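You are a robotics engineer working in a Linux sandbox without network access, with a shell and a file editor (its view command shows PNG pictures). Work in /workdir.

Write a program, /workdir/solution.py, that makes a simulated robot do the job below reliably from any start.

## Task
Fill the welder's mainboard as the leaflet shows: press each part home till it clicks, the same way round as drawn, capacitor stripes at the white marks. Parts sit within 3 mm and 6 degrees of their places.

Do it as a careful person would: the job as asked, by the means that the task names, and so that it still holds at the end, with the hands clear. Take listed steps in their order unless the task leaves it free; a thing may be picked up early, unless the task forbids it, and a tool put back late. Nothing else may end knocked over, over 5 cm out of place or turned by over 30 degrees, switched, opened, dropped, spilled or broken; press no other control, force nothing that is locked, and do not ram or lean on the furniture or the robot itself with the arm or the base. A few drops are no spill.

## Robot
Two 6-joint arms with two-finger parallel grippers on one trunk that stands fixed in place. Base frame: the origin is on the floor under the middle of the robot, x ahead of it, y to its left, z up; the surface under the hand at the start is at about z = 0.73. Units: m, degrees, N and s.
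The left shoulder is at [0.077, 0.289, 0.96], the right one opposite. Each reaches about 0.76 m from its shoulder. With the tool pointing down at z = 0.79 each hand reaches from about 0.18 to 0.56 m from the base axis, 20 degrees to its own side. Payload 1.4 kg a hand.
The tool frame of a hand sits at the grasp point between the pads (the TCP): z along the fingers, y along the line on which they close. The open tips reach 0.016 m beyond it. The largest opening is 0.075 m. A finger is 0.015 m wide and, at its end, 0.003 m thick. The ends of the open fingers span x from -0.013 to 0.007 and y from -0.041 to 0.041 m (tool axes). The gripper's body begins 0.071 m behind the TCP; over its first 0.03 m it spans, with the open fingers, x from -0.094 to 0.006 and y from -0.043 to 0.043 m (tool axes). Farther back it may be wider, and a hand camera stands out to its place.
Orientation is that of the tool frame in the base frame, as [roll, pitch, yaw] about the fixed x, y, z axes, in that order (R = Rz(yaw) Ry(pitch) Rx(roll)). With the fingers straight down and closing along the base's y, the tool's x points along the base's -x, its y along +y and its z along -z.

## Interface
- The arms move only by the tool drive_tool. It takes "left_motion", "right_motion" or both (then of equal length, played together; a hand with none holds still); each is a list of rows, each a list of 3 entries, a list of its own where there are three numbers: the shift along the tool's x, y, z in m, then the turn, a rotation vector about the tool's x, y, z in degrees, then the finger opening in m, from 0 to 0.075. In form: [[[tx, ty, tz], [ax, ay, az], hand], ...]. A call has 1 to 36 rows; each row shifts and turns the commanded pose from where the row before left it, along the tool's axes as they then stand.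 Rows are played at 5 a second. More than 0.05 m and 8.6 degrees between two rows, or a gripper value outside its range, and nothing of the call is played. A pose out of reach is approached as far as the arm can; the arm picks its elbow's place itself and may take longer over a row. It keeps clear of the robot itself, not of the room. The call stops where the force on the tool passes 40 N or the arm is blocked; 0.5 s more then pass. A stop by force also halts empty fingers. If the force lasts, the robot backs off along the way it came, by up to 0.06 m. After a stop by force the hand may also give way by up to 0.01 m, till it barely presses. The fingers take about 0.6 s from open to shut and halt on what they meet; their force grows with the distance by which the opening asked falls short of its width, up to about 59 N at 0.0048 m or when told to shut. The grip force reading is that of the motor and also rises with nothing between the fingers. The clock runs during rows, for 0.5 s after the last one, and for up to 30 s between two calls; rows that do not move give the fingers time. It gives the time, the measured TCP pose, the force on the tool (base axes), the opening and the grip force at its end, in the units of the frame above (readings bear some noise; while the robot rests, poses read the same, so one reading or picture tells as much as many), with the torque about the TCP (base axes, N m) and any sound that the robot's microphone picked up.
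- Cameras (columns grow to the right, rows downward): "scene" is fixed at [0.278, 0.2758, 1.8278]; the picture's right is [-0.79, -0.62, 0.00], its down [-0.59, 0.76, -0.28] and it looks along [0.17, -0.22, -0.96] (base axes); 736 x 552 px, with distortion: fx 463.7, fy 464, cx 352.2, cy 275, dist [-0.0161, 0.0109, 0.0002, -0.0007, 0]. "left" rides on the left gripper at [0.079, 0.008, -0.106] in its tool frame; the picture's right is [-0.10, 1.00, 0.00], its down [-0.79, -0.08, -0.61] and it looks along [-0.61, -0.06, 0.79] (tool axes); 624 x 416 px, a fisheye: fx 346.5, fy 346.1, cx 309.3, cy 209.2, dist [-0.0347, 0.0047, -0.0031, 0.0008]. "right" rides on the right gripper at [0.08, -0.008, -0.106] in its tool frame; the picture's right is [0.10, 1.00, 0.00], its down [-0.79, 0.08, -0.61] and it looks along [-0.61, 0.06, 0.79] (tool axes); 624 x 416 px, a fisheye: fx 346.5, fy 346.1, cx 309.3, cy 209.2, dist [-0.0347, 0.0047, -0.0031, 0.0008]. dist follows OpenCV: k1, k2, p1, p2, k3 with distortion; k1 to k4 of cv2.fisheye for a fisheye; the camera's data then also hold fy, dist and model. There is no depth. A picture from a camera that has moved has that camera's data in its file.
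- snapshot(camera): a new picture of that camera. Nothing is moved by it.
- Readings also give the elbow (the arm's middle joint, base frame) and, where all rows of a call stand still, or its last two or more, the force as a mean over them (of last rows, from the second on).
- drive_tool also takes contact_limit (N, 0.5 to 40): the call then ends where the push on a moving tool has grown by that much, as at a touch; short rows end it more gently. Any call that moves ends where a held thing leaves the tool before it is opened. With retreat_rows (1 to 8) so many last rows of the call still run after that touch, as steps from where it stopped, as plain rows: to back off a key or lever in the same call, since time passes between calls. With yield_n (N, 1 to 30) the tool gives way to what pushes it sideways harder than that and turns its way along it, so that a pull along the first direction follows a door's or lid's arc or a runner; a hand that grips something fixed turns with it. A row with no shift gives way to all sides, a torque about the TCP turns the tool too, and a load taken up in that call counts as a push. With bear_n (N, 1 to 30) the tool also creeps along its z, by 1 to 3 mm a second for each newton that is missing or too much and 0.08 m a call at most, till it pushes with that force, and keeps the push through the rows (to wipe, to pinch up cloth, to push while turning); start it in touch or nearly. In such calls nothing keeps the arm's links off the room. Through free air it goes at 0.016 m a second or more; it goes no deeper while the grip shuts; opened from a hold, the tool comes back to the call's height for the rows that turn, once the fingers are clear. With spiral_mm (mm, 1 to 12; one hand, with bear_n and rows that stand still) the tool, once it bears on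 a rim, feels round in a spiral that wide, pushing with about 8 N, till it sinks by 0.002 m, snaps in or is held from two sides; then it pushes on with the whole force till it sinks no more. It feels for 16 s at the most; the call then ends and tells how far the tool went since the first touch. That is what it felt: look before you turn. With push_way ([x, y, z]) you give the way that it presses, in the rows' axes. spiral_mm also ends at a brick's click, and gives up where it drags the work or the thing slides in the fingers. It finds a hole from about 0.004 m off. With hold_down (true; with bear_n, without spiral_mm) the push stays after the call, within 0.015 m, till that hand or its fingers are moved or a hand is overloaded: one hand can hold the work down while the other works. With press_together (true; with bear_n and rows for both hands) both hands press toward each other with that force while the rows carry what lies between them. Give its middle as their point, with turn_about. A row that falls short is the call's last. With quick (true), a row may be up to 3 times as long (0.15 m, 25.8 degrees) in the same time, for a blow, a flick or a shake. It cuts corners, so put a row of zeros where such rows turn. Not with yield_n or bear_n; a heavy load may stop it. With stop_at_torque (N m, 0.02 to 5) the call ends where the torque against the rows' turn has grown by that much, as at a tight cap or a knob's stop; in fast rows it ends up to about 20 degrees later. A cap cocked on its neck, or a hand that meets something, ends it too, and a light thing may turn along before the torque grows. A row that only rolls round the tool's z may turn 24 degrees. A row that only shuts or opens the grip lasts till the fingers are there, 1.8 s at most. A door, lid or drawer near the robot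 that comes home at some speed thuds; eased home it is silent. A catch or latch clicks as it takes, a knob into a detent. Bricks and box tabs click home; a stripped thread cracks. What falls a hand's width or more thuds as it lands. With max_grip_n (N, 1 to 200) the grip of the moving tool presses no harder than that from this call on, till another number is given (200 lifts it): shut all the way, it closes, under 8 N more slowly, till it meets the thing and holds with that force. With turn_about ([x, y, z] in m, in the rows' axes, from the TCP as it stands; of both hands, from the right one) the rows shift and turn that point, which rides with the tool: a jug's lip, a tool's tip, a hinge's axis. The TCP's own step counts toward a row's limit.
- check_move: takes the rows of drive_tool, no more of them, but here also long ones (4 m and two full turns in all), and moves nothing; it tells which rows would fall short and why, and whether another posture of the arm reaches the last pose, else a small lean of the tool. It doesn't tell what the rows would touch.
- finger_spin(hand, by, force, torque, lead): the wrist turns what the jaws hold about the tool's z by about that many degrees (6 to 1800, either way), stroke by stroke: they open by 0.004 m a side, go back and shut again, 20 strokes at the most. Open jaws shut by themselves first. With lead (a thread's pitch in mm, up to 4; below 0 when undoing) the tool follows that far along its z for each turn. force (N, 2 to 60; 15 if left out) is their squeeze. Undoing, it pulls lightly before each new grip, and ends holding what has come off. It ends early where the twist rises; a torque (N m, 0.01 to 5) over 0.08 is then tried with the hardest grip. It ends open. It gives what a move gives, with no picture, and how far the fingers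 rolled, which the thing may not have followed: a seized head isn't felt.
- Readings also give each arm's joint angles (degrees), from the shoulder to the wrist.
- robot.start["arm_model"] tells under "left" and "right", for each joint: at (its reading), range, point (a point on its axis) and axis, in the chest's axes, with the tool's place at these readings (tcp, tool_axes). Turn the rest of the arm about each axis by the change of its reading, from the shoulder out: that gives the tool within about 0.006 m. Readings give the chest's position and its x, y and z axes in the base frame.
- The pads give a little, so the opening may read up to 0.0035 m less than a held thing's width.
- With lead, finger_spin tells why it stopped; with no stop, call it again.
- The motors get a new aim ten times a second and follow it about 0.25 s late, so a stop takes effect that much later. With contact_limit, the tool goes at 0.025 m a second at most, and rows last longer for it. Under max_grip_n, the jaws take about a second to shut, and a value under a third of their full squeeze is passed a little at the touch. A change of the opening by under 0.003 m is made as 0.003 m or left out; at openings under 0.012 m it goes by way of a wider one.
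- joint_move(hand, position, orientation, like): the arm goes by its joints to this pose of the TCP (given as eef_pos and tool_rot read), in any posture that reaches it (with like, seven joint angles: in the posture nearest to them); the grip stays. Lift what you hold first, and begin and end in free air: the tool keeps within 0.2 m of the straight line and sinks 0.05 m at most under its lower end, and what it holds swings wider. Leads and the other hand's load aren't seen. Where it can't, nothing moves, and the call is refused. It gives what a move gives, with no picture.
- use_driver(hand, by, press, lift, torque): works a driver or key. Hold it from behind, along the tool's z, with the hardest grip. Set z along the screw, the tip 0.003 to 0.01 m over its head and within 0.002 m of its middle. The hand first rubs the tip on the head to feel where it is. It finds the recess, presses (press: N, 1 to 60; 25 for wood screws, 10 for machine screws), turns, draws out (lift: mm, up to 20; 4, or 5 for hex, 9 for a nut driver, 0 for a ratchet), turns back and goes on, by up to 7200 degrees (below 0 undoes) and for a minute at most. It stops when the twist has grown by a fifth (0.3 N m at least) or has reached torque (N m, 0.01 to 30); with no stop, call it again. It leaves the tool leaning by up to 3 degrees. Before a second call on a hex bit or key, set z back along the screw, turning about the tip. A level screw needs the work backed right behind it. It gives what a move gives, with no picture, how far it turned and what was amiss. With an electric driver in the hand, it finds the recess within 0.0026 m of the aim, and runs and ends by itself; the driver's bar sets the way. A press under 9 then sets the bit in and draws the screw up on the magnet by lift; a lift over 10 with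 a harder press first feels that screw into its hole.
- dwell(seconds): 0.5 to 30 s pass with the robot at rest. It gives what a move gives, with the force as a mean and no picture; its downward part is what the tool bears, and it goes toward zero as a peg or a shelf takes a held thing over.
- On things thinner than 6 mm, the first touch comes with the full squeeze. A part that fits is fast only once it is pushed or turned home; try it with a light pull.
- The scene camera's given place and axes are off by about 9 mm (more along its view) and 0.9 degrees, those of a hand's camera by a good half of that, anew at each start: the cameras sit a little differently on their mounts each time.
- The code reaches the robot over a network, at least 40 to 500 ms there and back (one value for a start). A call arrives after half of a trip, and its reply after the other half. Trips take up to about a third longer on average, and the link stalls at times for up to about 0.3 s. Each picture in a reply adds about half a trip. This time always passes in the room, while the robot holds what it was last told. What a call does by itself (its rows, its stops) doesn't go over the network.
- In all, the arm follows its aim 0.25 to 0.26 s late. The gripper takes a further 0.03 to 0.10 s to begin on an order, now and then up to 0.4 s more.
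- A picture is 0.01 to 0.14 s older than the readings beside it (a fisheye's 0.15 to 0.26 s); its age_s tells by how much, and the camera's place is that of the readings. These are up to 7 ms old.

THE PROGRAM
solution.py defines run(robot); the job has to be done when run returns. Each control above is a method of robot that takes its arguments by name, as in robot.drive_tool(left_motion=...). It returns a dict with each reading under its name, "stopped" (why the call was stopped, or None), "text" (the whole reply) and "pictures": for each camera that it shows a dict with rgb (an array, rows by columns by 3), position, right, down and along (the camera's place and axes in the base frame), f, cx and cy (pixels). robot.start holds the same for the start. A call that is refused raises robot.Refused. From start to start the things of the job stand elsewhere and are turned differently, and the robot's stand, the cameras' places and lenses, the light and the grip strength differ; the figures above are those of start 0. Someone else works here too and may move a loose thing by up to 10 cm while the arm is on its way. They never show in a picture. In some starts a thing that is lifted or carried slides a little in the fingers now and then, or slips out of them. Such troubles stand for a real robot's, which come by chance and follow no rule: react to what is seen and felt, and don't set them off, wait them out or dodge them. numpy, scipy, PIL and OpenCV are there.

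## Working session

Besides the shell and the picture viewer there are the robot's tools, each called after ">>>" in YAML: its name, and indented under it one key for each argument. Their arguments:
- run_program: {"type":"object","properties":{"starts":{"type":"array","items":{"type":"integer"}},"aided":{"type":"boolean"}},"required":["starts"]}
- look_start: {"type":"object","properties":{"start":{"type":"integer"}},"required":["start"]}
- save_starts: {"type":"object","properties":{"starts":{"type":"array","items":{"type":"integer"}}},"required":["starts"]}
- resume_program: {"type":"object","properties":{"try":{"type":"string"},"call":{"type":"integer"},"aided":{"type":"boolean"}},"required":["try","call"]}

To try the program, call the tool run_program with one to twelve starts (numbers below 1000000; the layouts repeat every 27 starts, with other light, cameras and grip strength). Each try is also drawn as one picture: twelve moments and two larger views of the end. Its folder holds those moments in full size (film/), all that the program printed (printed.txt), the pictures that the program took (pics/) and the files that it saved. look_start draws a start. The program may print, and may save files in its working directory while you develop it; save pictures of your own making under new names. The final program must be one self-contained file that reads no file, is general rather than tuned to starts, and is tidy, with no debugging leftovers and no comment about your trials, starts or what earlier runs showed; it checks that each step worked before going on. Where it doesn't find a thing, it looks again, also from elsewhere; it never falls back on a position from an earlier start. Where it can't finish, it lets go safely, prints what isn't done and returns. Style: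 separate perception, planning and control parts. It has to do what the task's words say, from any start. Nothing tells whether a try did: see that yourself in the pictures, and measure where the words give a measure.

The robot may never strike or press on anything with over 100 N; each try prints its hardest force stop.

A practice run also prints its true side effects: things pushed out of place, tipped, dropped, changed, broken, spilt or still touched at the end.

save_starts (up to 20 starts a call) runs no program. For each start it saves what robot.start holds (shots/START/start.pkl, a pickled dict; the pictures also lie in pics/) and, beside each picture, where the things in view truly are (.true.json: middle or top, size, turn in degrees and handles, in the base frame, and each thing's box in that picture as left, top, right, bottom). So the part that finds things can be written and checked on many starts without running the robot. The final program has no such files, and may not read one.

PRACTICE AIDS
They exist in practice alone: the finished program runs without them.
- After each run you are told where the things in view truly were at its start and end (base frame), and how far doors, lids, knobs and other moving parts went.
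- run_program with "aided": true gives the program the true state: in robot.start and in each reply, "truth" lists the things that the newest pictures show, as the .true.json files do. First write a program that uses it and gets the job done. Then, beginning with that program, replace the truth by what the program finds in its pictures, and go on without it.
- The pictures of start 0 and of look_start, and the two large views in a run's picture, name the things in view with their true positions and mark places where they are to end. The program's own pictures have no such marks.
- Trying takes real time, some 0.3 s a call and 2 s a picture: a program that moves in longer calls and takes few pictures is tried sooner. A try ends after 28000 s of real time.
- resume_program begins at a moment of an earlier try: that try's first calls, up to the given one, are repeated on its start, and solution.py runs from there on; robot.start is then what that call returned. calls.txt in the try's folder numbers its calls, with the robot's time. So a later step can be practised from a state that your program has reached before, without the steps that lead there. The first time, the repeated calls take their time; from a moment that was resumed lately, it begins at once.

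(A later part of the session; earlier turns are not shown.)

```bash
cd /workdir/dev; cat src/c0_render.py src/c1_view.py
```

```text
# -------------------------------------------------------------- Perception

class Lens:
    """A fisheye lens: points to pixels, and the ray of every pixel."""

    def __init__(self, data):
        self.focal = np.array([data["f"], data["fy"]])
        self.centre = np.array([data["cx"], data["cy"]])
        self.dist = np.array(data["dist"], float)
        self.size = np.array(data["rgb"].shape[1::-1])
        self.rays = {fine: self.grid(fine) for fine in (1, 2)}

    def bend(self, angle):
        return angle * np.polyval(np.r_[self.dist[::-1], 1], angle ** 2)

    def grid(self, fine):
        columns, rows = (((np.arange(n * fine) + 0.5) / fine - 0.5) for n in self.size)
        pixels = np.stack(np.meshgrid(columns, rows), axis=-1)
        return np.ascontiguousarray(np.moveaxis(self.ray(pixels), -1, 0), np.float32)

    def ray(self, pixels):
        flat = (np.asarray(pixels) - self.centre) / self.focal
        radius = np.linalg.norm(flat, axis=-1, keepdims=True) + 1e-9
        angles = np.linspace(0, 1.4, 2000)
        angle = np.interp(radius, self.bend(angles), angles)
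        return np.concatenate([flat / radius * np.sin(angle), np.cos(angle)], axis=-1)

    def project(self, points):
        radius = np.hypot(points[..., 0], points[..., 1]) + 1e-9
        angle = np.minimum(np.arctan2(radius, points[..., 2]), 1.4)
        return self.centre + self.focal * points[..., :2] * (self.bend(angle) / radius)[..., None]

    def flow(self, frame, points):
        """Pixel motion of a body's points for a small step of its pose."""
        seen = apply(frame, points)
        pixels = self.project(seen)
        slope = np.stack([self.project(seen + 1e-5 * axis) - pixels for axis in frame[:3, :3].T], -1) / 1e-5
        return np.concatenate([slope, np.cross(points[:, None], slope)], axis=-1)

    def window(self, points, margin):
        """Left, top, right and bottom of the pixels that hold these points."""
        pixels = self.project(points)
        low = np.clip(np.floor(pixels.min(axis=0)) - margin, 0, self.size)
        high = np.clip(np.ceil(pixels.max(axis=0)) + margin, 0, self.size)
        return np.r_[low, high].astype(int)


class Body:
    """Shapes that move as one, with their pose in the camera's frame."""

    def __init__(self, pieces, frame):
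        self.pieces = pieces
        self.frame = frame

    def points(self):
        return np.vstack([apply(self.frame @ place, shape.outline) for shape, place in self.pieces])


class Rendering:
    """Which patch of which body each ray of a window meets first."""

    def __init__(self, lens, bodies, window, up, fine):
        self.window, self.fine = window, fine
        left, top, right, bottom = window * fine
        self.rays = lens.rays[fine][:, top:bottom, left:right]
        self.nearness = np.zeros(self.rays.shape[1:], np.float32)
        self.patch = np.zeros(self.rays.shape[1:], np.int32)
        self.backdrop = None
        paints, lights, owners = [np.float32([MAT])], [[1.0]], [-1]
        for index, body in enumerate(bodies):
            for shape, place in body.pieces:
                frame = body.frame @ place
                self.draw(lens, shape, frame, len(owners))
                paints.append(shape.colours)
                lights.append(shape.normals(inverse(frame)[:3, 3]) @ frame[:3, :3].T @ up)
                owners += [index] * len(shape.colours)
        self.paints = np.vstack(paints)
        shading = np.stack([np.interp(np.concatenate(lights), (-1, 0, 1), channel) for channel in SHADING], axis=1)
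        self.colours = np.float32(self.paints * shading)
        self.owners = np.array(owners)

    def draw(self, lens, shape, frame, first):
        pixels = (lens.project(apply(frame, shape.outline)) - self.window[:2]) * self.fine
        size = self.patch.shape[::-1]
        lows = np.clip(np.minimum.reduceat(pixels, shape.starts) - 2 * self.fine, 0, size).astype(int)
        highs = np.clip(np.maximum.reduceat(pixels, shape.starts) + 3 * self.fine, 0, size).astype(int)
        eye = inverse(frame)[:3, 3]
        for solid in np.flatnonzero((highs > lows).all(axis=1)):
            planes = shape.planes[solid]
            height = planes[:, :3] @ eye + planes[:, 3]
            front = height > 0
            if not front.any():
                continue
            area = np.s_[lows[solid, 1]:highs[solid, 1], lows[solid, 0]:highs[solid, 0]]
            rays = self.rays[(slice(None),) + area]
            slopes = (planes[:, :3] @ frame[:3, :3].T / -height[:, None]).astype(np.float32)
            flat = rays.reshape(3, -1)
            entries, exits = slopes[front] @ flat, slopes[~front] @ flat
            entry = entries.min(axis=0)
            hit = entry > np.maximum(exits.max(axis=0), self.nearness[area].ravel())
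            mask = hit.reshape(rays.shape[1:])
            self.nearness[area][mask] = entry[hit]
            self.patch[area][mask] = first + shape.patches[solid][front][entries[:, hit].argmin(axis=0)]

    def coarse(self, values):
        return values[::self.fine, ::self.fine]

    def mask(self, index):
        return self.owners[self.coarse(self.patch)] == index

    def paint(self, colours):
        image = np.take(colours, self.patch, axis=0)
        if self.backdrop is not None:
            image += self.backdrop * (self.patch == 0)[..., None]
        if self.fine > 1:
            image = cv2.resize(image, None, fx=1 / self.fine, fy=1 / self.fine, interpolation=cv2.INTER_AREA)
        return blurred(image, LENS_BLUR)

    def match_colours(self, image, slack):
        """Patch colours as this picture shows them, given so many pixels of misfit."""
        patch = self.patch
        inside = np.ones(patch.shape, np.uint8)
        inside[1:] &= patch[1:] == patch[:-1]
        inside[:, 1:] &= patch[:, 1:] == patch[:, :-1]
        depth = self.coarse(cv2.distanceTransform(inside, cv2.DIST_L2, 3)) / self.fine + 0.3
        weight = np.minimum(depth / (1.5 * slack), 1).ravel() ** 3
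        labels = self.coarse(patch).ravel()
        area = np.bincount(labels, weight, len(self.colours))[:, None]
        stiffness = 6 * slack ** 2
        colours = self.colours.copy()
        self.match_backdrop(image - colours[0], (weight * (labels == 0)).reshape(depth.shape), slack)
        for _ in range(2):
            error = (image - self.paint(colours)).reshape(-1, 3)
            total = np.stack([np.bincount(labels, weight * e, len(colours)) for e in error.T], axis=1)
            colours += (total + stiffness * (self.colours - colours)) / (area + stiffness)
        return colours

    def match_backdrop(self, tint, weight, slack):
        """What no body covers is continued from the picture round it."""
        stack = np.dstack([tint * weight[..., None], weight]).astype(np.float32)
        small = cv2.resize(stack, None, fx=0.25, fy=0.25, interpolation=cv2.INTER_AREA)
        small = blurred(small, 0.6 + 0.4 * slack) + 0.01 * blurred(small, 4 + slack)
        self.backdrop = cv2.resize(small[..., :3] / (small[..., 3:] + 1e-5), self.patch.shape[::-1])

    def nearest(self, reach):
        """Per pixel, the nearest body within reach and its distance."""
        key = np.floor(self.coarse(self.nearness) * 1000) * 64 + self.owners[self.coarse(self.patch)] + 1
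        key = cv2.dilate(key.astype(np.float32), np.ones((2 * reach + 1,) * 2, np.uint8))
        return key % 64 - 1, 1000 / np.maximum(key // 64, 1)


LENS_BLUR = 0.85
# Red, green and blue light on faces that look down, sideways and up.
SHADING = ((0.3, 0.54, 1.0), (0.34, 0.58, 1.0), (0.4, 0.63, 1.0))


def blurred(image, sigma):
    return cv2.GaussianBlur(image, (0, 0), sigma, borderType=cv2.BORDER_REPLICATE)


def contrast(image, scale):
    """The picture's structure at one scale, free of slow changes in the light."""
    return blurred(image, scale) - blurred(image, 3 * scale + 1)


def crop(image, window):
    return image[window[1]:window[3], window[0]:window[2]]


class Fit:
    """A body's pose as found in a picture, how certain it is and how well it matches."""

    def __init__(self, frame, information=None, likeness=0.0, support=0):
        self.frame = frame
        self.information = np.zeros((6, 6)) if information is None else information
        self.likeness = likeness
        self.support = support


class Picture:
    """A hand camera's picture, to which bodies are fitted."""

    def __init__(self, lens, rgb, up):
        self.lens, self.up = lens, up
        self.image = rgb.astype(np.float32)

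    def compare(self, bodies, index, scale, margin=0):
        """Rendering round one body, with the picture and the model at this scale."""
        window = self.lens.window(bodies[index].points(), int(4 * scale + 6 + margin))
        size = window[2:] - window[:2]
        if size.min() < 12:
            return None
        view = Rendering(self.lens, bodies, window, self.up, 2 if size.prod() < 40000 and scale < 2 else 1)
        image = crop(self.image, window)
        model = view.paint(view.match_colours(image, scale + margin))
        return view, contrast(image, scale), contrast(model, scale)

    def fit(self, bodies, index, prior, scales, expected=None):
        """Move one body till it matches the picture, from coarse scales to fine ones."""
        expected = bodies[index].frame if expected is None else expected
        for scale in scales:
            result = self.fit_once(bodies, index, expected, prior, scale)
            bodies[index].frame = result.frame
        return result

    def fit_once(self, bodies, index, expected, prior, scale):
        frame = bodies[index].frame
        compared = self.compare(bodies, index, scale)
        if compared is None:
            return Fit(frame)
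        view, seen, model = compared
        owner, distance = view.nearest(int(1.5 * scale + 1.5))
        slope = np.stack([cv2.Sobel(model, -1, *order, scale=1 / 8) for order in ((1, 0), (0, 1))], axis=-1)
        strength = np.einsum("yxcd,yxcd->yx", slope, slope)
        usable = np.zeros(owner.shape, bool)
        stride = max(1, int(scale / 1.4))
        usable[2:-2:stride, 2:-2:stride] = True
        rows, columns = np.nonzero(usable & (owner == index) & (strength > (3.0 / scale) ** 2))
        if len(rows) < 20:
            return Fit(frame)
        thinning = len(rows) // 9000 + 1
        rows, columns = rows[::thinning], columns[::thinning]
        rays = crop(np.moveaxis(self.lens.rays[1], 0, -1), view.window)[rows, columns]
        points = apply(inverse(frame), rays * distance[rows, columns, None])
        slope, strength, wanted = slope[rows, columns], strength[rows, columns], model[rows, columns]
        jacobian = slope @ self.lens.flow(frame, points)
        variance = 2.0 ** 2 + strength * (0.35 * scale) ** 2
        share = thinning * stride ** 2 / (25 * scale)
        for _ in range(8):
            pixels = (self.lens.project(apply(frame, points)) - view.window[:2]).astype(np.float32)
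            found = cv2.remap(seen, pixels[:, None], None, cv2.INTER_LINEAR, borderMode=cv2.BORDER_REPLICATE)[:, 0]
            error = found - wanted
            weight = share / (variance + 0.25 * (error ** 2).sum(axis=1))
            weighted = (jacobian * weight[:, None, None]).reshape(-1, 6)
            information = weighted.T @ jacobian.reshape(-1, 6)
            gradient = weighted.T @ error.ravel() + prior @ step_between(expected, frame)
            frame = frame @ step_pose(-np.linalg.solve(information + prior, gradient))
        even = 1 / variance[:, None]
        likeness = (even * found * wanted).sum() / np.sqrt((even * found ** 2).sum() * (even * wanted ** 2).sum() + 1e-9)
        return Fit(frame, information, likeness, len(rows) * thinning * stride ** 2)

    def slide(self, bodies, index, reach, scale):
        """Shift one body across the view, by up to reach pixels, to its best match."""
        compared = self.compare(bodies, index, scale, reach)
        if compared is None:
            return
        view, seen, model = compared
        owner, distance = view.nearest(int(1.5 * scale + 1.5))
        mine = owner == index
        if mine.sum() < 30:
            return
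        seen, model = (image / np.sqrt(np.linalg.norm(image, axis=2, keepdims=True) + 4) for image in (seen, model))
        padded = cv2.copyMakeBorder(seen, *[reach] * 4, cv2.BORDER_CONSTANT)
        score = cv2.matchTemplate(padded, model * mine[..., None], cv2.TM_CCORR)
        shift = np.array(cv2.minMaxLoc(score)[3]) - reach
        middle = np.argwhere(mine).mean(axis=0)[::-1] + view.window[:2]
        move = (self.lens.ray(middle + shift) - self.lens.ray(middle)) * np.median(distance[mine])
        bodies[index].frame = shifted(bodies[index].frame, move)


HERE = np.eye(4)
TABLE = 0.73
WORK_AREA = np.array([[0.24, -0.62], [0.72, 0.62]])
SIGHT = 0.42
UNLIKE = 9.0


class Item:
    """A loose part and where it was last seen."""

    def __init__(self, kind, frame):
        self.kind, self.frame = kind, frame
        self.merit = self.likeness = self.fill = 0.0

    def centre(self):
        return apply(self.frame, self.kind.middle)


class Scene:
    """What is known of the board and its parts."""

    def __init__(self):
        self.board = None
        self.filled = []
        self.loose = []

    def move_board(self, board):
        """Take a better estimate of the board's pose; the parts were placed by it."""
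        for item in self.loose:
            item.frame = board @ inverse(self.board) @ item.frame
        self.board = board

    def missing(self, kind):
        """How many parts of this kind are neither on the board nor known to lie somewhere."""
        wanted = sum(place.kind is kind and place not in self.filled for place in LEAFLET)
        return wanted - sum(item.kind is kind for item in self.loose)

    def table(self):
        return TABLE if self.board is None else self.board[2, 3] - BOARD_HEIGHT

    def board_pieces(self):
        return ([(BARE_BOARD, HERE)] + [(place.shape, place.frame) for place in LEAFLET]
                + [(place.kind.shape, place.seat) for place in self.filled])


def in_work_area(points):
    return ((points[..., :2] > WORK_AREA[0]) & (points[..., :2] < WORK_AREA[1])).all(axis=-1)


def disc(radius):
    return cv2.getStructuringElement(cv2.MORPH_ELLIPSE, (2 * radius + 1,) * 2)


def tones(image):
    return np.log(np.asarray(image, np.float32) + 30)


def mismatch(seen, expected, shade, tint):
    """How unlike two colours are, given their leeway in brightness and in hue."""
    difference = tones(seen) - tones(expected)
    light = difference.mean(axis=-1)
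    hue = ((difference - light[..., None]) ** 2).sum(axis=-1)
    return np.minimum((light / shade) ** 2 + hue / tint ** 2, UNLIKE)


def surface(image, region, colour):
    """A plain surface's colour across the picture, continued under what lies on it."""
    small = cv2.resize(image, None, fx=0.25, fy=0.25, interpolation=cv2.INTER_AREA)
    region = cv2.resize(np.float32(region), None, fx=0.25, fy=0.25, interpolation=cv2.INTER_AREA) > 0.99
    plain = np.float32(colour)
    for shade, tint, reach in ((0.3, 0.07, 10), (0.16, 0.05, 6), (0.13, 0.04, 4), (0.12, 0.035, 3)):
        weight = np.float32(region * (1 - mismatch(small, plain, shade, tint) / UNLIKE) ** 2 + 1e-6)
        stack = np.dstack([small * weight[..., None], weight])
        stack = blurred(stack, reach) + 0.01 * blurred(stack, 4 * reach)
        plain = stack[..., :3] / stack[..., 3:]
    return cv2.resize(plain, image.shape[1::-1])


class View(Picture):
    """A hand camera's picture with its place in the room."""

    def __init__(self, lens, rgb, tool, mount, hand_pieces):
        super().__init__(lens, rgb, UP)
        self.hand = Body(hand_pieces, mount)
        self.whole = np.r_[0, 0, lens.size]
        self.hold(tool, mount)
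        self.balance()

    def hold(self, tool, mount):
        """Set the tool's pose in the room, and before the camera."""
        self.camera, self.mount = tool @ inverse(mount), mount
        self.up, self.hand.frame = self.camera[2, :3], mount

    def balance(self):
        """Scale the colours so that the mat has its usual one."""
        image = self.image[::4, ::4]
        red, green, blue = np.moveaxis(image, -1, 0)
        mat = (blue > 1.15 * red) & (blue > green) & (green > 0.72 * blue) & (blue > 80) & (blue < 250)
        if mat.sum() > 200:
            self.image *= np.float32(MAT) / np.median(image[mat], axis=0)

    def body(self, pieces, frame):
        return Body(pieces, inverse(self.camera) @ frame)

    def part(self, item):
        return self.body([(item.kind.shape, HERE)], item.frame)

    def fixtures(self, scene):
        return [self.body(scene.board_pieces(), scene.board), self.body([(CRADLE, HERE)], scene.board), self.hand]

    def scenery(self, scene, without=None):
        return self.fixtures(scene) + [self.part(item) for item in scene.loose if item is not without]

    def ground(self, pixels, height):
        """Where the rays through these pixels meet a level plane."""
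        rays = self.lens.ray(pixels) @ self.camera[:3, :3].T
        return self.camera[:3, 3] + rays * (height - self.camera[2, 3]) / np.minimum(rays[..., 2:], -0.05)

    def pixel(self, point):
        return self.lens.project(apply(inverse(self.camera), point))

    def exposure(self, body, others):
        """The share of a body that is in the picture and not hidden."""
        pixels = self.lens.project(body.points())
        window = self.lens.window(body.points(), 1)
        if (window[2:] - window[:2]).min() < 4:
            return 0.0
        shown, alone = (Rendering(self.lens, bodies, window, self.up, 1).mask(0).sum()
                        for bodies in ([body] + others, [body]))
        return shown / max(alone, 1) * ((pixels > 0) & (pixels < self.lens.size)).all(axis=1).mean()

    def find_mount(self, expected, prior):
        """Where the tool truly sits before the camera, from the fingers' outline."""
        fits = []
        for depth in (-7 * MM, 0, 7 * MM):
            bodies = [Body(self.hand.pieces, shifted(self.mount, UP * depth))]
            self.slide(bodies, 0, 24, 3)
            fits.append(self.fit(bodies, 0, prior, (6, 4, 3, 3, 2, 2, 1.5, 1, 1), expected))
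        return max(fits, key=lambda fit: fit.likeness)

    def guess_board(self):
        """The board's rough pose, from the large green areas of the picture."""
        red, green, blue = np.moveaxis(blurred(self.image, 1.5), -1, 0)
        mask = np.uint8((green > 1.35 * red) & (green > 1.25 * blue) & (green > 50))
        _, labels, stats, middles = cv2.connectedComponentsWithStats(cv2.morphologyEx(mask, cv2.MORPH_OPEN, disc(2)))
        areas = np.r_[0, stats[1:, cv2.CC_STAT_AREA]] * in_work_area(self.ground(middles, TABLE + BOARD_HEIGHT))
        if areas.max() < 2000:
            return None
        points = self.ground(np.argwhere((areas > 0.08 * areas.max())[labels])[:, ::-1], TABLE + BOARD_HEIGHT)
        centre, _, angle = cv2.minAreaRect(np.float32(points[:, :2]))
        return upright((*centre, TABLE + BOARD_HEIGHT), ((angle + 45) % 90 - 135) * DEG)

    def fit_board(self, scene, rough=False, extra=()):
        """The board's pose before the camera."""
        bodies = self.scenery(scene) + list(extra)
        if rough:
            whole = [Body(bodies[0].pieces + bodies[1].pieces, bodies[0].frame), self.hand]
            self.slide(whole, 0, 60, 5)
            bodies[0].frame = self.fit(whole, 0, spread(20, 5), (8, 6, 4, 3)).frame
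        for scale in (3, 1.8, 1):
            bodies[1].frame = bodies[0].frame
            fit = self.fit(bodies, 0, spread(5, 1.5), (scale,))
        return fit

    def fit_item(self, item, others, prior, reach=0, scales=(4, 2.5, 1.5, 1)):
        """A part's pose in the room; the prior is in the room's axes."""
        bodies = [self.part(item)] + others
        if reach:
            self.slide(bodies, 0, reach, 2.5)
            self.keep_height(bodies[0], item)
        fit = self.fit(bodies, 0, carried(prior, pose(rotation=item.frame[:3, :3])), scales)
        fit.frame = self.camera @ fit.frame
        return fit

    def keep_height(self, body, item):
        """Move a body along its ray, back to the item's height."""
        seen = apply(body.frame, item.kind.middle)
        share = (item.centre()[2] - self.camera[2, 3]) / min(self.camera[2, :3] @ seen, -0.02)
        body.frame = shifted(body.frame, seen * (share - 1))


class Search:
    """Finds the loose parts in a view: what the bare scene doesn't explain is matched to them."""

    def __init__(self, view, scene):
        self.view, self.scene = view, scene
        self.bodies = view.fixtures(scene)
        drawn = Rendering(view.lens, self.bodies, view.whole, view.up, 1)
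        points = view.ground(np.dstack(np.meshgrid(*map(np.arange, view.lens.size))), scene.table())[..., :2]
        near = in_work_area(points) & (np.linalg.norm(points - view.camera[:2, 3], axis=-1) < SIGHT)
        on_mat, on_board = drawn.patch == 0, (drawn.paints == PCB).all(axis=1)[drawn.patch]
        self.novelty = mismatch(view.image, drawn.paint(drawn.match_colours(view.image, 1.5)), 0.3, 0.1)
        for region, colour, tint in ((on_mat, MAT, 0.035), (on_board, PCB, 0.07)):
            plain = surface(view.image, region & near, colour)
            shade = np.where(view.image.sum(axis=-1) < plain.sum(axis=-1), 0.17, 0.09)
            self.novelty[region] = mismatch(view.image, plain, shade, tint)[region]
        table = self.table_top(points, on_mat & near & (mismatch(view.image, MAT, 0.3, 0.06) < 4))
        self.on_mat, self.on_board = (cv2.erode(np.uint8(region & near), disc(2)) > 0
                                      for region in (on_mat & table, on_board))

    @staticmethod
    def table_top(points, mat):
        """Pixels that lie within the outline of the mat."""
        mat = cv2.erode(np.uint8(mat), disc(2)) > 0
        cells = np.clip((points - WORK_AREA[0]) / (2 * MM), 0, 999).astype(np.int32)
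        plan = np.zeros((1000, 1000), np.uint8)
        if mat.any():
            cv2.fillConvexPoly(plan, cv2.convexHull(cells[mat]), 1)
        return plan[cells[..., 1], cells[..., 0]] > 0

    def update(self):
        """Follow the known parts that are in view, and forget those that have gone."""
        view, scene, confirmed = self.view, self.scene, []
        for item in sorted(scene.loose, key=self.distance):
            others = view.scenery(scene, item)
            if self.distance(item) > SIGHT or view.exposure(view.part(item), others) < 0.75:
                continue
            found = self.refined(item, others, reach=14)
            if self.believable(found) and not self.overlaps(found, item):
                item.frame, item.likeness = found.frame, found.likeness
                confirmed.append(item)
            else:
                scene.loose.remove(item)
        return confirmed

    def discover(self, poses, region):
        """Add to the scene the parts that lie in a region, each in one of its given poses."""
        view, found = self.view, []
        left = np.float32(region & (self.novelty > 0.6 * UNLIKE))
        for item in self.scene.loose:
            left[self.covered(item)] = 0
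        for _ in range(20):
            _, strength, _, seed = cv2.minMaxLoc(blurred(left, 3.5) * left)
            if strength < 0.55:
                break
            item = self.explain(np.array(seed), poses)
            cv2.circle(left, seed, 12, 0, -1)
            if item and self.believable(item):
                left[self.covered(item)] = 0
                if self.stands_out(item):
                    self.scene.loose.append(item)
                    found.append(item)
        return found

    def distance(self, item):
        return np.linalg.norm(item.centre() - self.view.camera[:3, 3])

    def covered(self, item, margin=4):
        drawn = Rendering(self.view.lens, [self.view.part(item)], self.view.whole, self.view.up, 1)
        return cv2.dilate(np.uint8(drawn.mask(0)), disc(margin)) > 0

    def stands_out(self, item):
        """Whether a part is in full view, and more than a piece of some larger thing."""
        view = self.view
        around = self.covered(item, 9) & ~self.covered(item)
        for other in self.scene.loose:
            around &= ~self.covered(other)
        return (around.any() and (self.novelty[around] > 0.6 * UNLIKE).mean() < 0.4
                and view.exposure(view.part(item), view.scenery(self.scene)) > 0.75 and not self.overlaps(item))

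    @staticmethod
    def believable(item):
        return item.likeness > 0.72 and item.fill > 0.25

    def overlaps(self, item, former=None):
        return any(np.linalg.norm(item.centre() - other.centre()) < 0.4 * (min(item.kind.size) + min(other.kind.size))
                   for other in self.scene.loose if other is not former)

    def explain(self, seed, poses):
        """The part that best accounts for the pixels round a seed."""
        guesses = [sorted((self.placed(kind, frame, seed) for frame in frames), key=lambda item: -item.merit)[:2]
                   for kind, frames in poses.items()]
        leading = sorted(guesses, key=lambda pair: -pair[0].merit)[:3]
        others = self.view.scenery(self.scene)
        fitted = [self.refined(item, others) for pair in leading for item in pair if item.merit > 0]
        return max(fitted, key=lambda item: item.merit, default=None)

    def placed(self, kind, frame, seed):
        """A part in this attitude, moved round the seed to where its colours match best."""
        view = self.view
        height = apply(frame, kind.middle)[2]
        item = Item(kind, shifted(frame, view.ground(seed, height) - apply(frame, kind.middle)))
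        body = view.part(item)
        reach = int(0.4 * np.ptp(view.lens.project(body.points()), axis=0).max()) + 2
        _, item.merit, _, best = cv2.minMaxLoc(self.gains([body], reach)[0])
        item.frame = shifted(item.frame, view.ground(seed + best - reach, height) - item.centre())
        return item

    def gains(self, bodies, reach):
        """By how many pixels the first body explains the picture better, at each shift; and its area."""
        view = self.view
        window = view.lens.window(bodies[0].points(), 1)
        total = np.zeros((2 * reach + 1,) * 2, np.float32)
        if (window[2:] - window[:2]).min() < 4:
            return total, 1
        drawn = Rendering(view.lens, bodies, window, view.up, 1)
        size, middle = tuple(window[2:] - window[:2] + 2 * reach), tuple((window[2:] + window[:2] - 1) / 2)
        image, novelty = (cv2.getRectSubPix(np.float32(layer), size, middle) for layer in (view.image, self.novelty))
        shown = drawn.mask(0)
        levels = np.round(drawn.colours[:, 0] / drawn.paints[:, 0] * 3)
        classes = np.unique(np.c_[drawn.paints, levels], axis=0, return_inverse=True)[1].ravel()[drawn.patch]
        for index in np.unique(classes[shown]):
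            mask = shown & (classes == index)
            colour = drawn.colours[drawn.patch[mask]].mean(axis=0)
            gain = novelty - mismatch(image, colour, 0.27, 0.075 + 0.3 * tones(colour).std()) - 1
            total += cv2.matchTemplate(np.float32(gain), np.float32(mask), cv2.TM_CCORR)
        return total / UNLIKE, max(shown.sum(), 1)

    def refined(self, item, others, reach=0):
        """The item fitted to the picture; its merit is the area that it explains, by how well."""
        fit = self.view.fit_item(item, others, spread((8, 8, 2.5), (1, 1, 20)), reach, (3, 2, 1.3, 1))
        item = Item(item.kind, fit.frame)
        gain, area = self.gains([self.view.part(item)] + others, 0)
        item.likeness, item.fill = fit.likeness, gain[0, 0] / area
        item.merit = gain[0, 0] * max(fit.likeness - 0.5, 0) ** 2
        return item


def standing_poses(kinds, table):
    """Upright poses in which the parts are laid out."""
    return {kind: [upright(UP * table, (yaw - 90) * DEG) for yaw in (-36, -12, 12, 36)] for kind in kinds}
```

```bash
cd /workdir/dev; cat src/d_kinematics.py src/e_planning.py
```

```text
# --------------------------------------------------------------- Arm model

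JOINTS = [0, 1, 3, 4, 5, 6]
ELBOW_MIN = 25 * DEG


class Chain:
    """Forward and inverse kinematics of one arm, as its motors read."""

    def __init__(self, start, hand):
        model = start["arm_model"][hand]
        chest = pose(start["chest position"], np.array(start["chest axes"]).T)
        self.zero = np.radians(model["at"])[JOINTS]
        self.limits = np.radians(model["range"])[JOINTS].T
        self.limits[0, 2] = ELBOW_MIN
        self.points = apply(chest, np.array(model["point"])[JOINTS])
        axes = np.array(model["axis"])[JOINTS] @ chest[:3, :3].T
        self.axes = axes / np.linalg.norm(axes, axis=1, keepdims=True)
        tool = chest @ pose(model["tcp"], np.array(model["tool_axes"]).T)
        self.tool = pose(tool[:3, 3], turn(turn_vector(tool[:3, :3])))

    def solve(self, joints):
        """Tool pose and its Jacobian in the base axes."""
        frame, axes, points = np.eye(4), [], []
        for axis, point, angle in zip(self.axes, self.points, joints - self.zero):
            axes.append(frame[:3, :3] @ axis)
            points.append(apply(frame, point))
            rotation = turn(axis * angle)
            frame = frame @ pose(point - rotation @ point, rotation)
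        frame = frame @ self.tool
        axes = np.array(axes)
        return frame, np.vstack([np.cross(axes, frame[:3, 3] - points).T, axes.T])

    def forward(self, joints):
        return self.solve(joints)[0]

    def reach(self, goal, joints):
        """Joints nearest to the goal pose, and how far they miss it."""
        weight = np.array([1, 1, 1, 0.3, 0.3, 0.3])
        for _ in range(30):
            frame, jacobian = self.solve(joints)
            error = weight * pose_error(frame, goal)
            jacobian = weight[:, None] * jacobian
            step = np.linalg.solve(jacobian.T @ jacobian + 1e-5 * np.eye(6), jacobian.T @ error)
            step *= min(1.0, 0.4 / max(np.abs(step).max(), 1e-9))
            moved = np.clip(joints + step, *self.limits)
            if np.abs(moved - joints).max() < 1e-5:
                break
            joints = moved
        return joints, np.linalg.norm(error)

    def read(self, reply, hand):
        """Joint angles refined by the finer reading of the tool's pose."""
        joints = np.radians(reply[hand + "_joint angles"])[JOINTS]
        frame, jacobian = self.solve(joints)
        error = pose_error(frame, read_pose(reply, hand))
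        weight = spread(0.08, 0.05)
        normal = jacobian.T @ weight @ jacobian + np.eye(6) / (0.04 * DEG) ** 2
        return joints + np.linalg.solve(normal, jacobian.T @ weight @ error)


def pose_error(frame, goal):
    """Shift and turn from a pose to a goal, in the base axes."""
    return np.r_[goal[:3, 3] - frame[:3, 3], turn_vector(goal[:3, :3] @ frame[:3, :3].T)]


def read_pose(reply, hand):
    rotation = Rotation.from_euler("xyz", reply[hand + "_tool_rot"], degrees=True)
    return pose(reply[hand + "_eef_pos"], rotation.as_matrix())


class Calibration:
    """Each arm's joint and tool offsets and the board's pose, filtered from sightings of the board."""

    def __init__(self, chains):
        self.chains = chains
        self.slots = {hand: np.arange(12) + 12 * k for k, hand in enumerate(chains)}
        self.state = np.zeros(30)
        arm = np.r_[np.array([1.5, 0.7, 0.7, 2, 2, 2]) * DEG, [1.5 * MM] * 2, 2.5 * MM, [0.3 * DEG] * 3]
        board = np.r_[0.1, 0.1, 6 * MM, 0.1 * DEG, 0.1 * DEG, 20 * DEG]
        self.covariance = np.diag(np.r_[arm, arm, board] ** 2)
        self.board = None

    def offsets(self, hand):
        values = self.state[self.slots[hand]]
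        return values[:6], step_pose(values[6:])

    def tool(self, hand, links):
        """The true tool pose, and its Jacobian in the base axes."""
        joints, tip = self.offsets(hand)
        frame, jacobian = self.chains[hand].solve(links + joints)
        return frame @ tip, jacobian

    def reach(self, hand, goal, links):
        joints, tip = self.offsets(hand)
        reached, miss = self.chains[hand].reach(goal @ inverse(tip), links + joints)
        return reached - joints, miss

    def sight(self, hand, links, seen, information):
        """Take in the board's pose as seen in the tool's frame; False if it can't be right."""
        if self.board is None:
            found = self.tool(hand, links)[0] @ seen
            self.board = upright((*found[:2, 3], TABLE + BOARD_HEIGHT), yaw_of(found))
        tool, jacobian = self.tool(hand, links)
        error = step_between(tool @ seen, self.board)
        lever = adjoint(inverse(seen))
        slope = np.zeros((6, 30))
        slope[:, self.slots[hand]] = -lever @ np.c_[adjoint(pose(rotation=tool[:3, :3].T)) @ jacobian, np.eye(6)]
        slope[:, 24:] = np.eye(6)
        noise = 4 * np.linalg.inv(information + spread(50, 20)) + lever @ np.linalg.inv(spread(0.7, 0.15)) @ lever.T
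        weight = np.linalg.inv(slope @ self.covariance @ slope.T + noise)
        if error @ weight @ error > 100:
            return False
        gain = self.covariance @ slope.T @ weight
        step = -gain @ error
        self.state += step
        self.board = self.board @ step_pose(step[24:])
        self.covariance -= gain @ slope @ self.covariance
        return True


# ---------------------------------------------------------------- Planning

SIDES = {"left": 1, "right": -1}
WIDEST = 0.075
CARRY_HEIGHT = 68 * MM
LOOK_HEIGHT = 55 * MM


def bounds(frame, points):
    """The box round some points: its pose, half its size, and its edges' radius."""
    return frame @ pose((points.min(axis=0) + points.max(axis=0)) / 2), np.ptp(points, axis=0) / 2, 0.0


def part_box(kind, frame):
    return frame @ pose(kind.middle), kind.size / 2, kind.size[0] / 2 if kind is CAPACITOR else 0.0


class Obstacles:
    """Boxes round everything that stands on the table."""

    def __init__(self, scene, without=()):
        board = scene.board
        hulls = CRADLE.hulls + ([] if BARE_BOARD in without else BARE_BOARD.hulls)
        self.boxes = [bounds(board, triangles.reshape(-1, 3)) for triangles in hulls]
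        self.boxes += [bounds(board @ place.frame, place.shape.outline) for place in LEAFLET if place not in without]
        self.boxes += [part_box(place.kind, board @ place.seat) for place in scene.filled if place not in without]
        self.boxes += [part_box(item.kind, item.frame) for item in scene.loose if item not in without]

    def clearance(self, points):
        least, middle = 0.05, points.mean(axis=0)
        radius = np.linalg.norm(points - middle, axis=1).max()
        for frame, half, rounding in self.boxes:
            if np.linalg.norm(frame[:3, 3] - middle) < radius + np.linalg.norm(half) + least:
                beyond = np.abs(apply(inverse(frame), points)) - half + [rounding, rounding, 0]
                across = np.linalg.norm(np.maximum(beyond[:, :2], 0), axis=1) + np.minimum(beyond[:, :2].max(axis=1), 0)
                least = min(least, np.maximum(across - rounding, beyond[:, 2]).min())
        return least


class Grasp:
    """A way to hold a part: the tool's pose in the part's frame, and the width between the pads."""

    def __init__(self, kind, heading, tilt):
        self.tilt = tilt
        tool = tool_pose((0, 0, 0), heading, tilt)
        height = kind.tips + 16 * MM * np.cos(tilt) + 6.5 * MM * np.sin(tilt)
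        self.tool = shifted(tool, kind.pinch + tool[:3, 2] * (kind.pinch[2] - height) / np.cos(tilt))
        self.width = kind.size[0] if kind is CAPACITOR else np.abs(tool[:3, 1]) @ kind.size


class Plan:
    """How one hand takes one part to where it should go."""

    def __init__(self, hand, item, grasp, goal):
        self.hand, self.item, self.grasp, self.goal = hand, item, grasp, goal
        self.cost, self.pick_gap, self.drop_gap = np.inf, 0.0, 0.0


class Planner:
    """Chooses grasps that suit both where a part lies and where it goes."""

    def __init__(self, calibration, scene):
        self.calibration, self.scene = calibration, scene
        camera = Shape([block(75, 0, 50, 56, -128, -92, GREY)])
        self.skins = {}
        for hand in SIDES:
            gripper = Gripper(hand)
            self.skins[hand] = ({side: shape.skin(5 * MM) for side, shape in gripper.fingers.items()},
                                np.vstack([gripper.palm.skin(10 * MM), camera.skin(8 * MM)]))

    def hand_points(self, hand, tool, opening):
        fingers, body = self.skins[hand]
        return apply(tool, np.vstack([skin + [0, side * opening / 2, 0] for side, skin in fingers.items()] + [body]))

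    def room(self, hand, tool, width, obstacles, widest):
        """The best gap to leave at each pad, and the least clearance that the hand then has."""
        points = self.hand_points(hand, tool, width)
        if points[:, 2].min() < self.scene.table() - MM:
            return 0.0, -1.0
        free = obstacles.clearance(points)
        gap = min(max(free / 2, 2 * MM), widest, (WIDEST - width) / 2)
        return gap, min(gap, obstacles.clearance(self.hand_points(hand, tool, width + 2 * gap)))

    def posture(self, hand, tool):
        """Joint angles for a tool pose, or None if it is out of reach."""
        offset = tool[:2, 3] - self.calibration.chains[hand].points[0, :2]
        bearing = -np.arctan2(offset[1], offset[0])
        links, miss = self.calibration.reach(hand, tool, np.r_[bearing, np.radians([40, 75, 40, 90]), bearing])
        return links if miss < 0.5 * MM else None

    def strain(self, hand, tool):
        """How awkward a tool pose is for the arm."""
        links = self.posture(hand, tool)
        if links is None:
            return np.inf
        low, high = self.calibration.chains[hand].limits
        margin = np.minimum(links - low, high - links) / DEG
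        return ((np.maximum([8, 8, 22, 8, 8, 8] - margin, 0) / [3, 3, 10, 3, 3, 3]) ** 2).sum()

    def rate(self, plan, around_part, around_goal):
        hand, grasp = plan.hand, plan.grasp
        pick, drop = plan.item.frame @ grasp.tool, plan.goal @ grasp.tool
        carry = self.scene.board[2, 3] + CARRY_HEIGHT
        cost = ((grasp.tilt / DEG - 20) / 14) ** 2
        for tool, weight in ((drop, 1), (pick, 0.5), (shifted(drop, UP * (carry - plan.goal[2, 3])), 0.1),
                             (shifted(pick, UP * (carry - plan.item.frame[2, 3])), 0.1)):
            cost += weight * self.strain(hand, tool)
            if cost == np.inf:
                return
        plan.pick_gap, at_pick = self.room(hand, pick, grasp.width, around_part, 9 * MM)
        plan.drop_gap, at_drop = self.room(hand, drop, grasp.width, around_goal, 4 * MM)
        if min(at_pick, at_drop) > 1.5 * MM:
            plan.cost = cost + (max(6 - at_pick / MM, 0) / 1.3) ** 2 + (max(4 - at_drop / MM, 0) / 0.8) ** 2

    def grasps(self, kind):
        twists = (0, -15, 15, -30, 30, -45, 45) if kind is CAPACITOR else (0,)
        return [Grasp(kind, (90 + twist) * DEG, tilt * DEG) for twist in twists for tilt in range(0, 50, 5)]

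    def plan(self, items, place, hands=SIDES):
        """The best plan to bring one of these parts to its place, or None."""
        goal, plans = self.scene.board @ place.seat, []
        shared = [other for other in LEAFLET if set(other.label.split()) & set(place.label.split())]
        around_goal = Obstacles(self.scene, [BARE_BOARD] + shared + items)
        for item in items:
            around_part = Obstacles(self.scene, [item])
            for hand in hands:
                if SIDES[hand] * item.frame[1, 3] > -0.1:
                    for grasp in self.grasps(item.kind):
                        plans.append(Plan(hand, item, grasp, goal))
                        self.rate(plans[-1], around_part, around_goal)
        return min((plan for plan in plans if plan.cost < np.inf), key=lambda plan: plan.cost, default=None)
```

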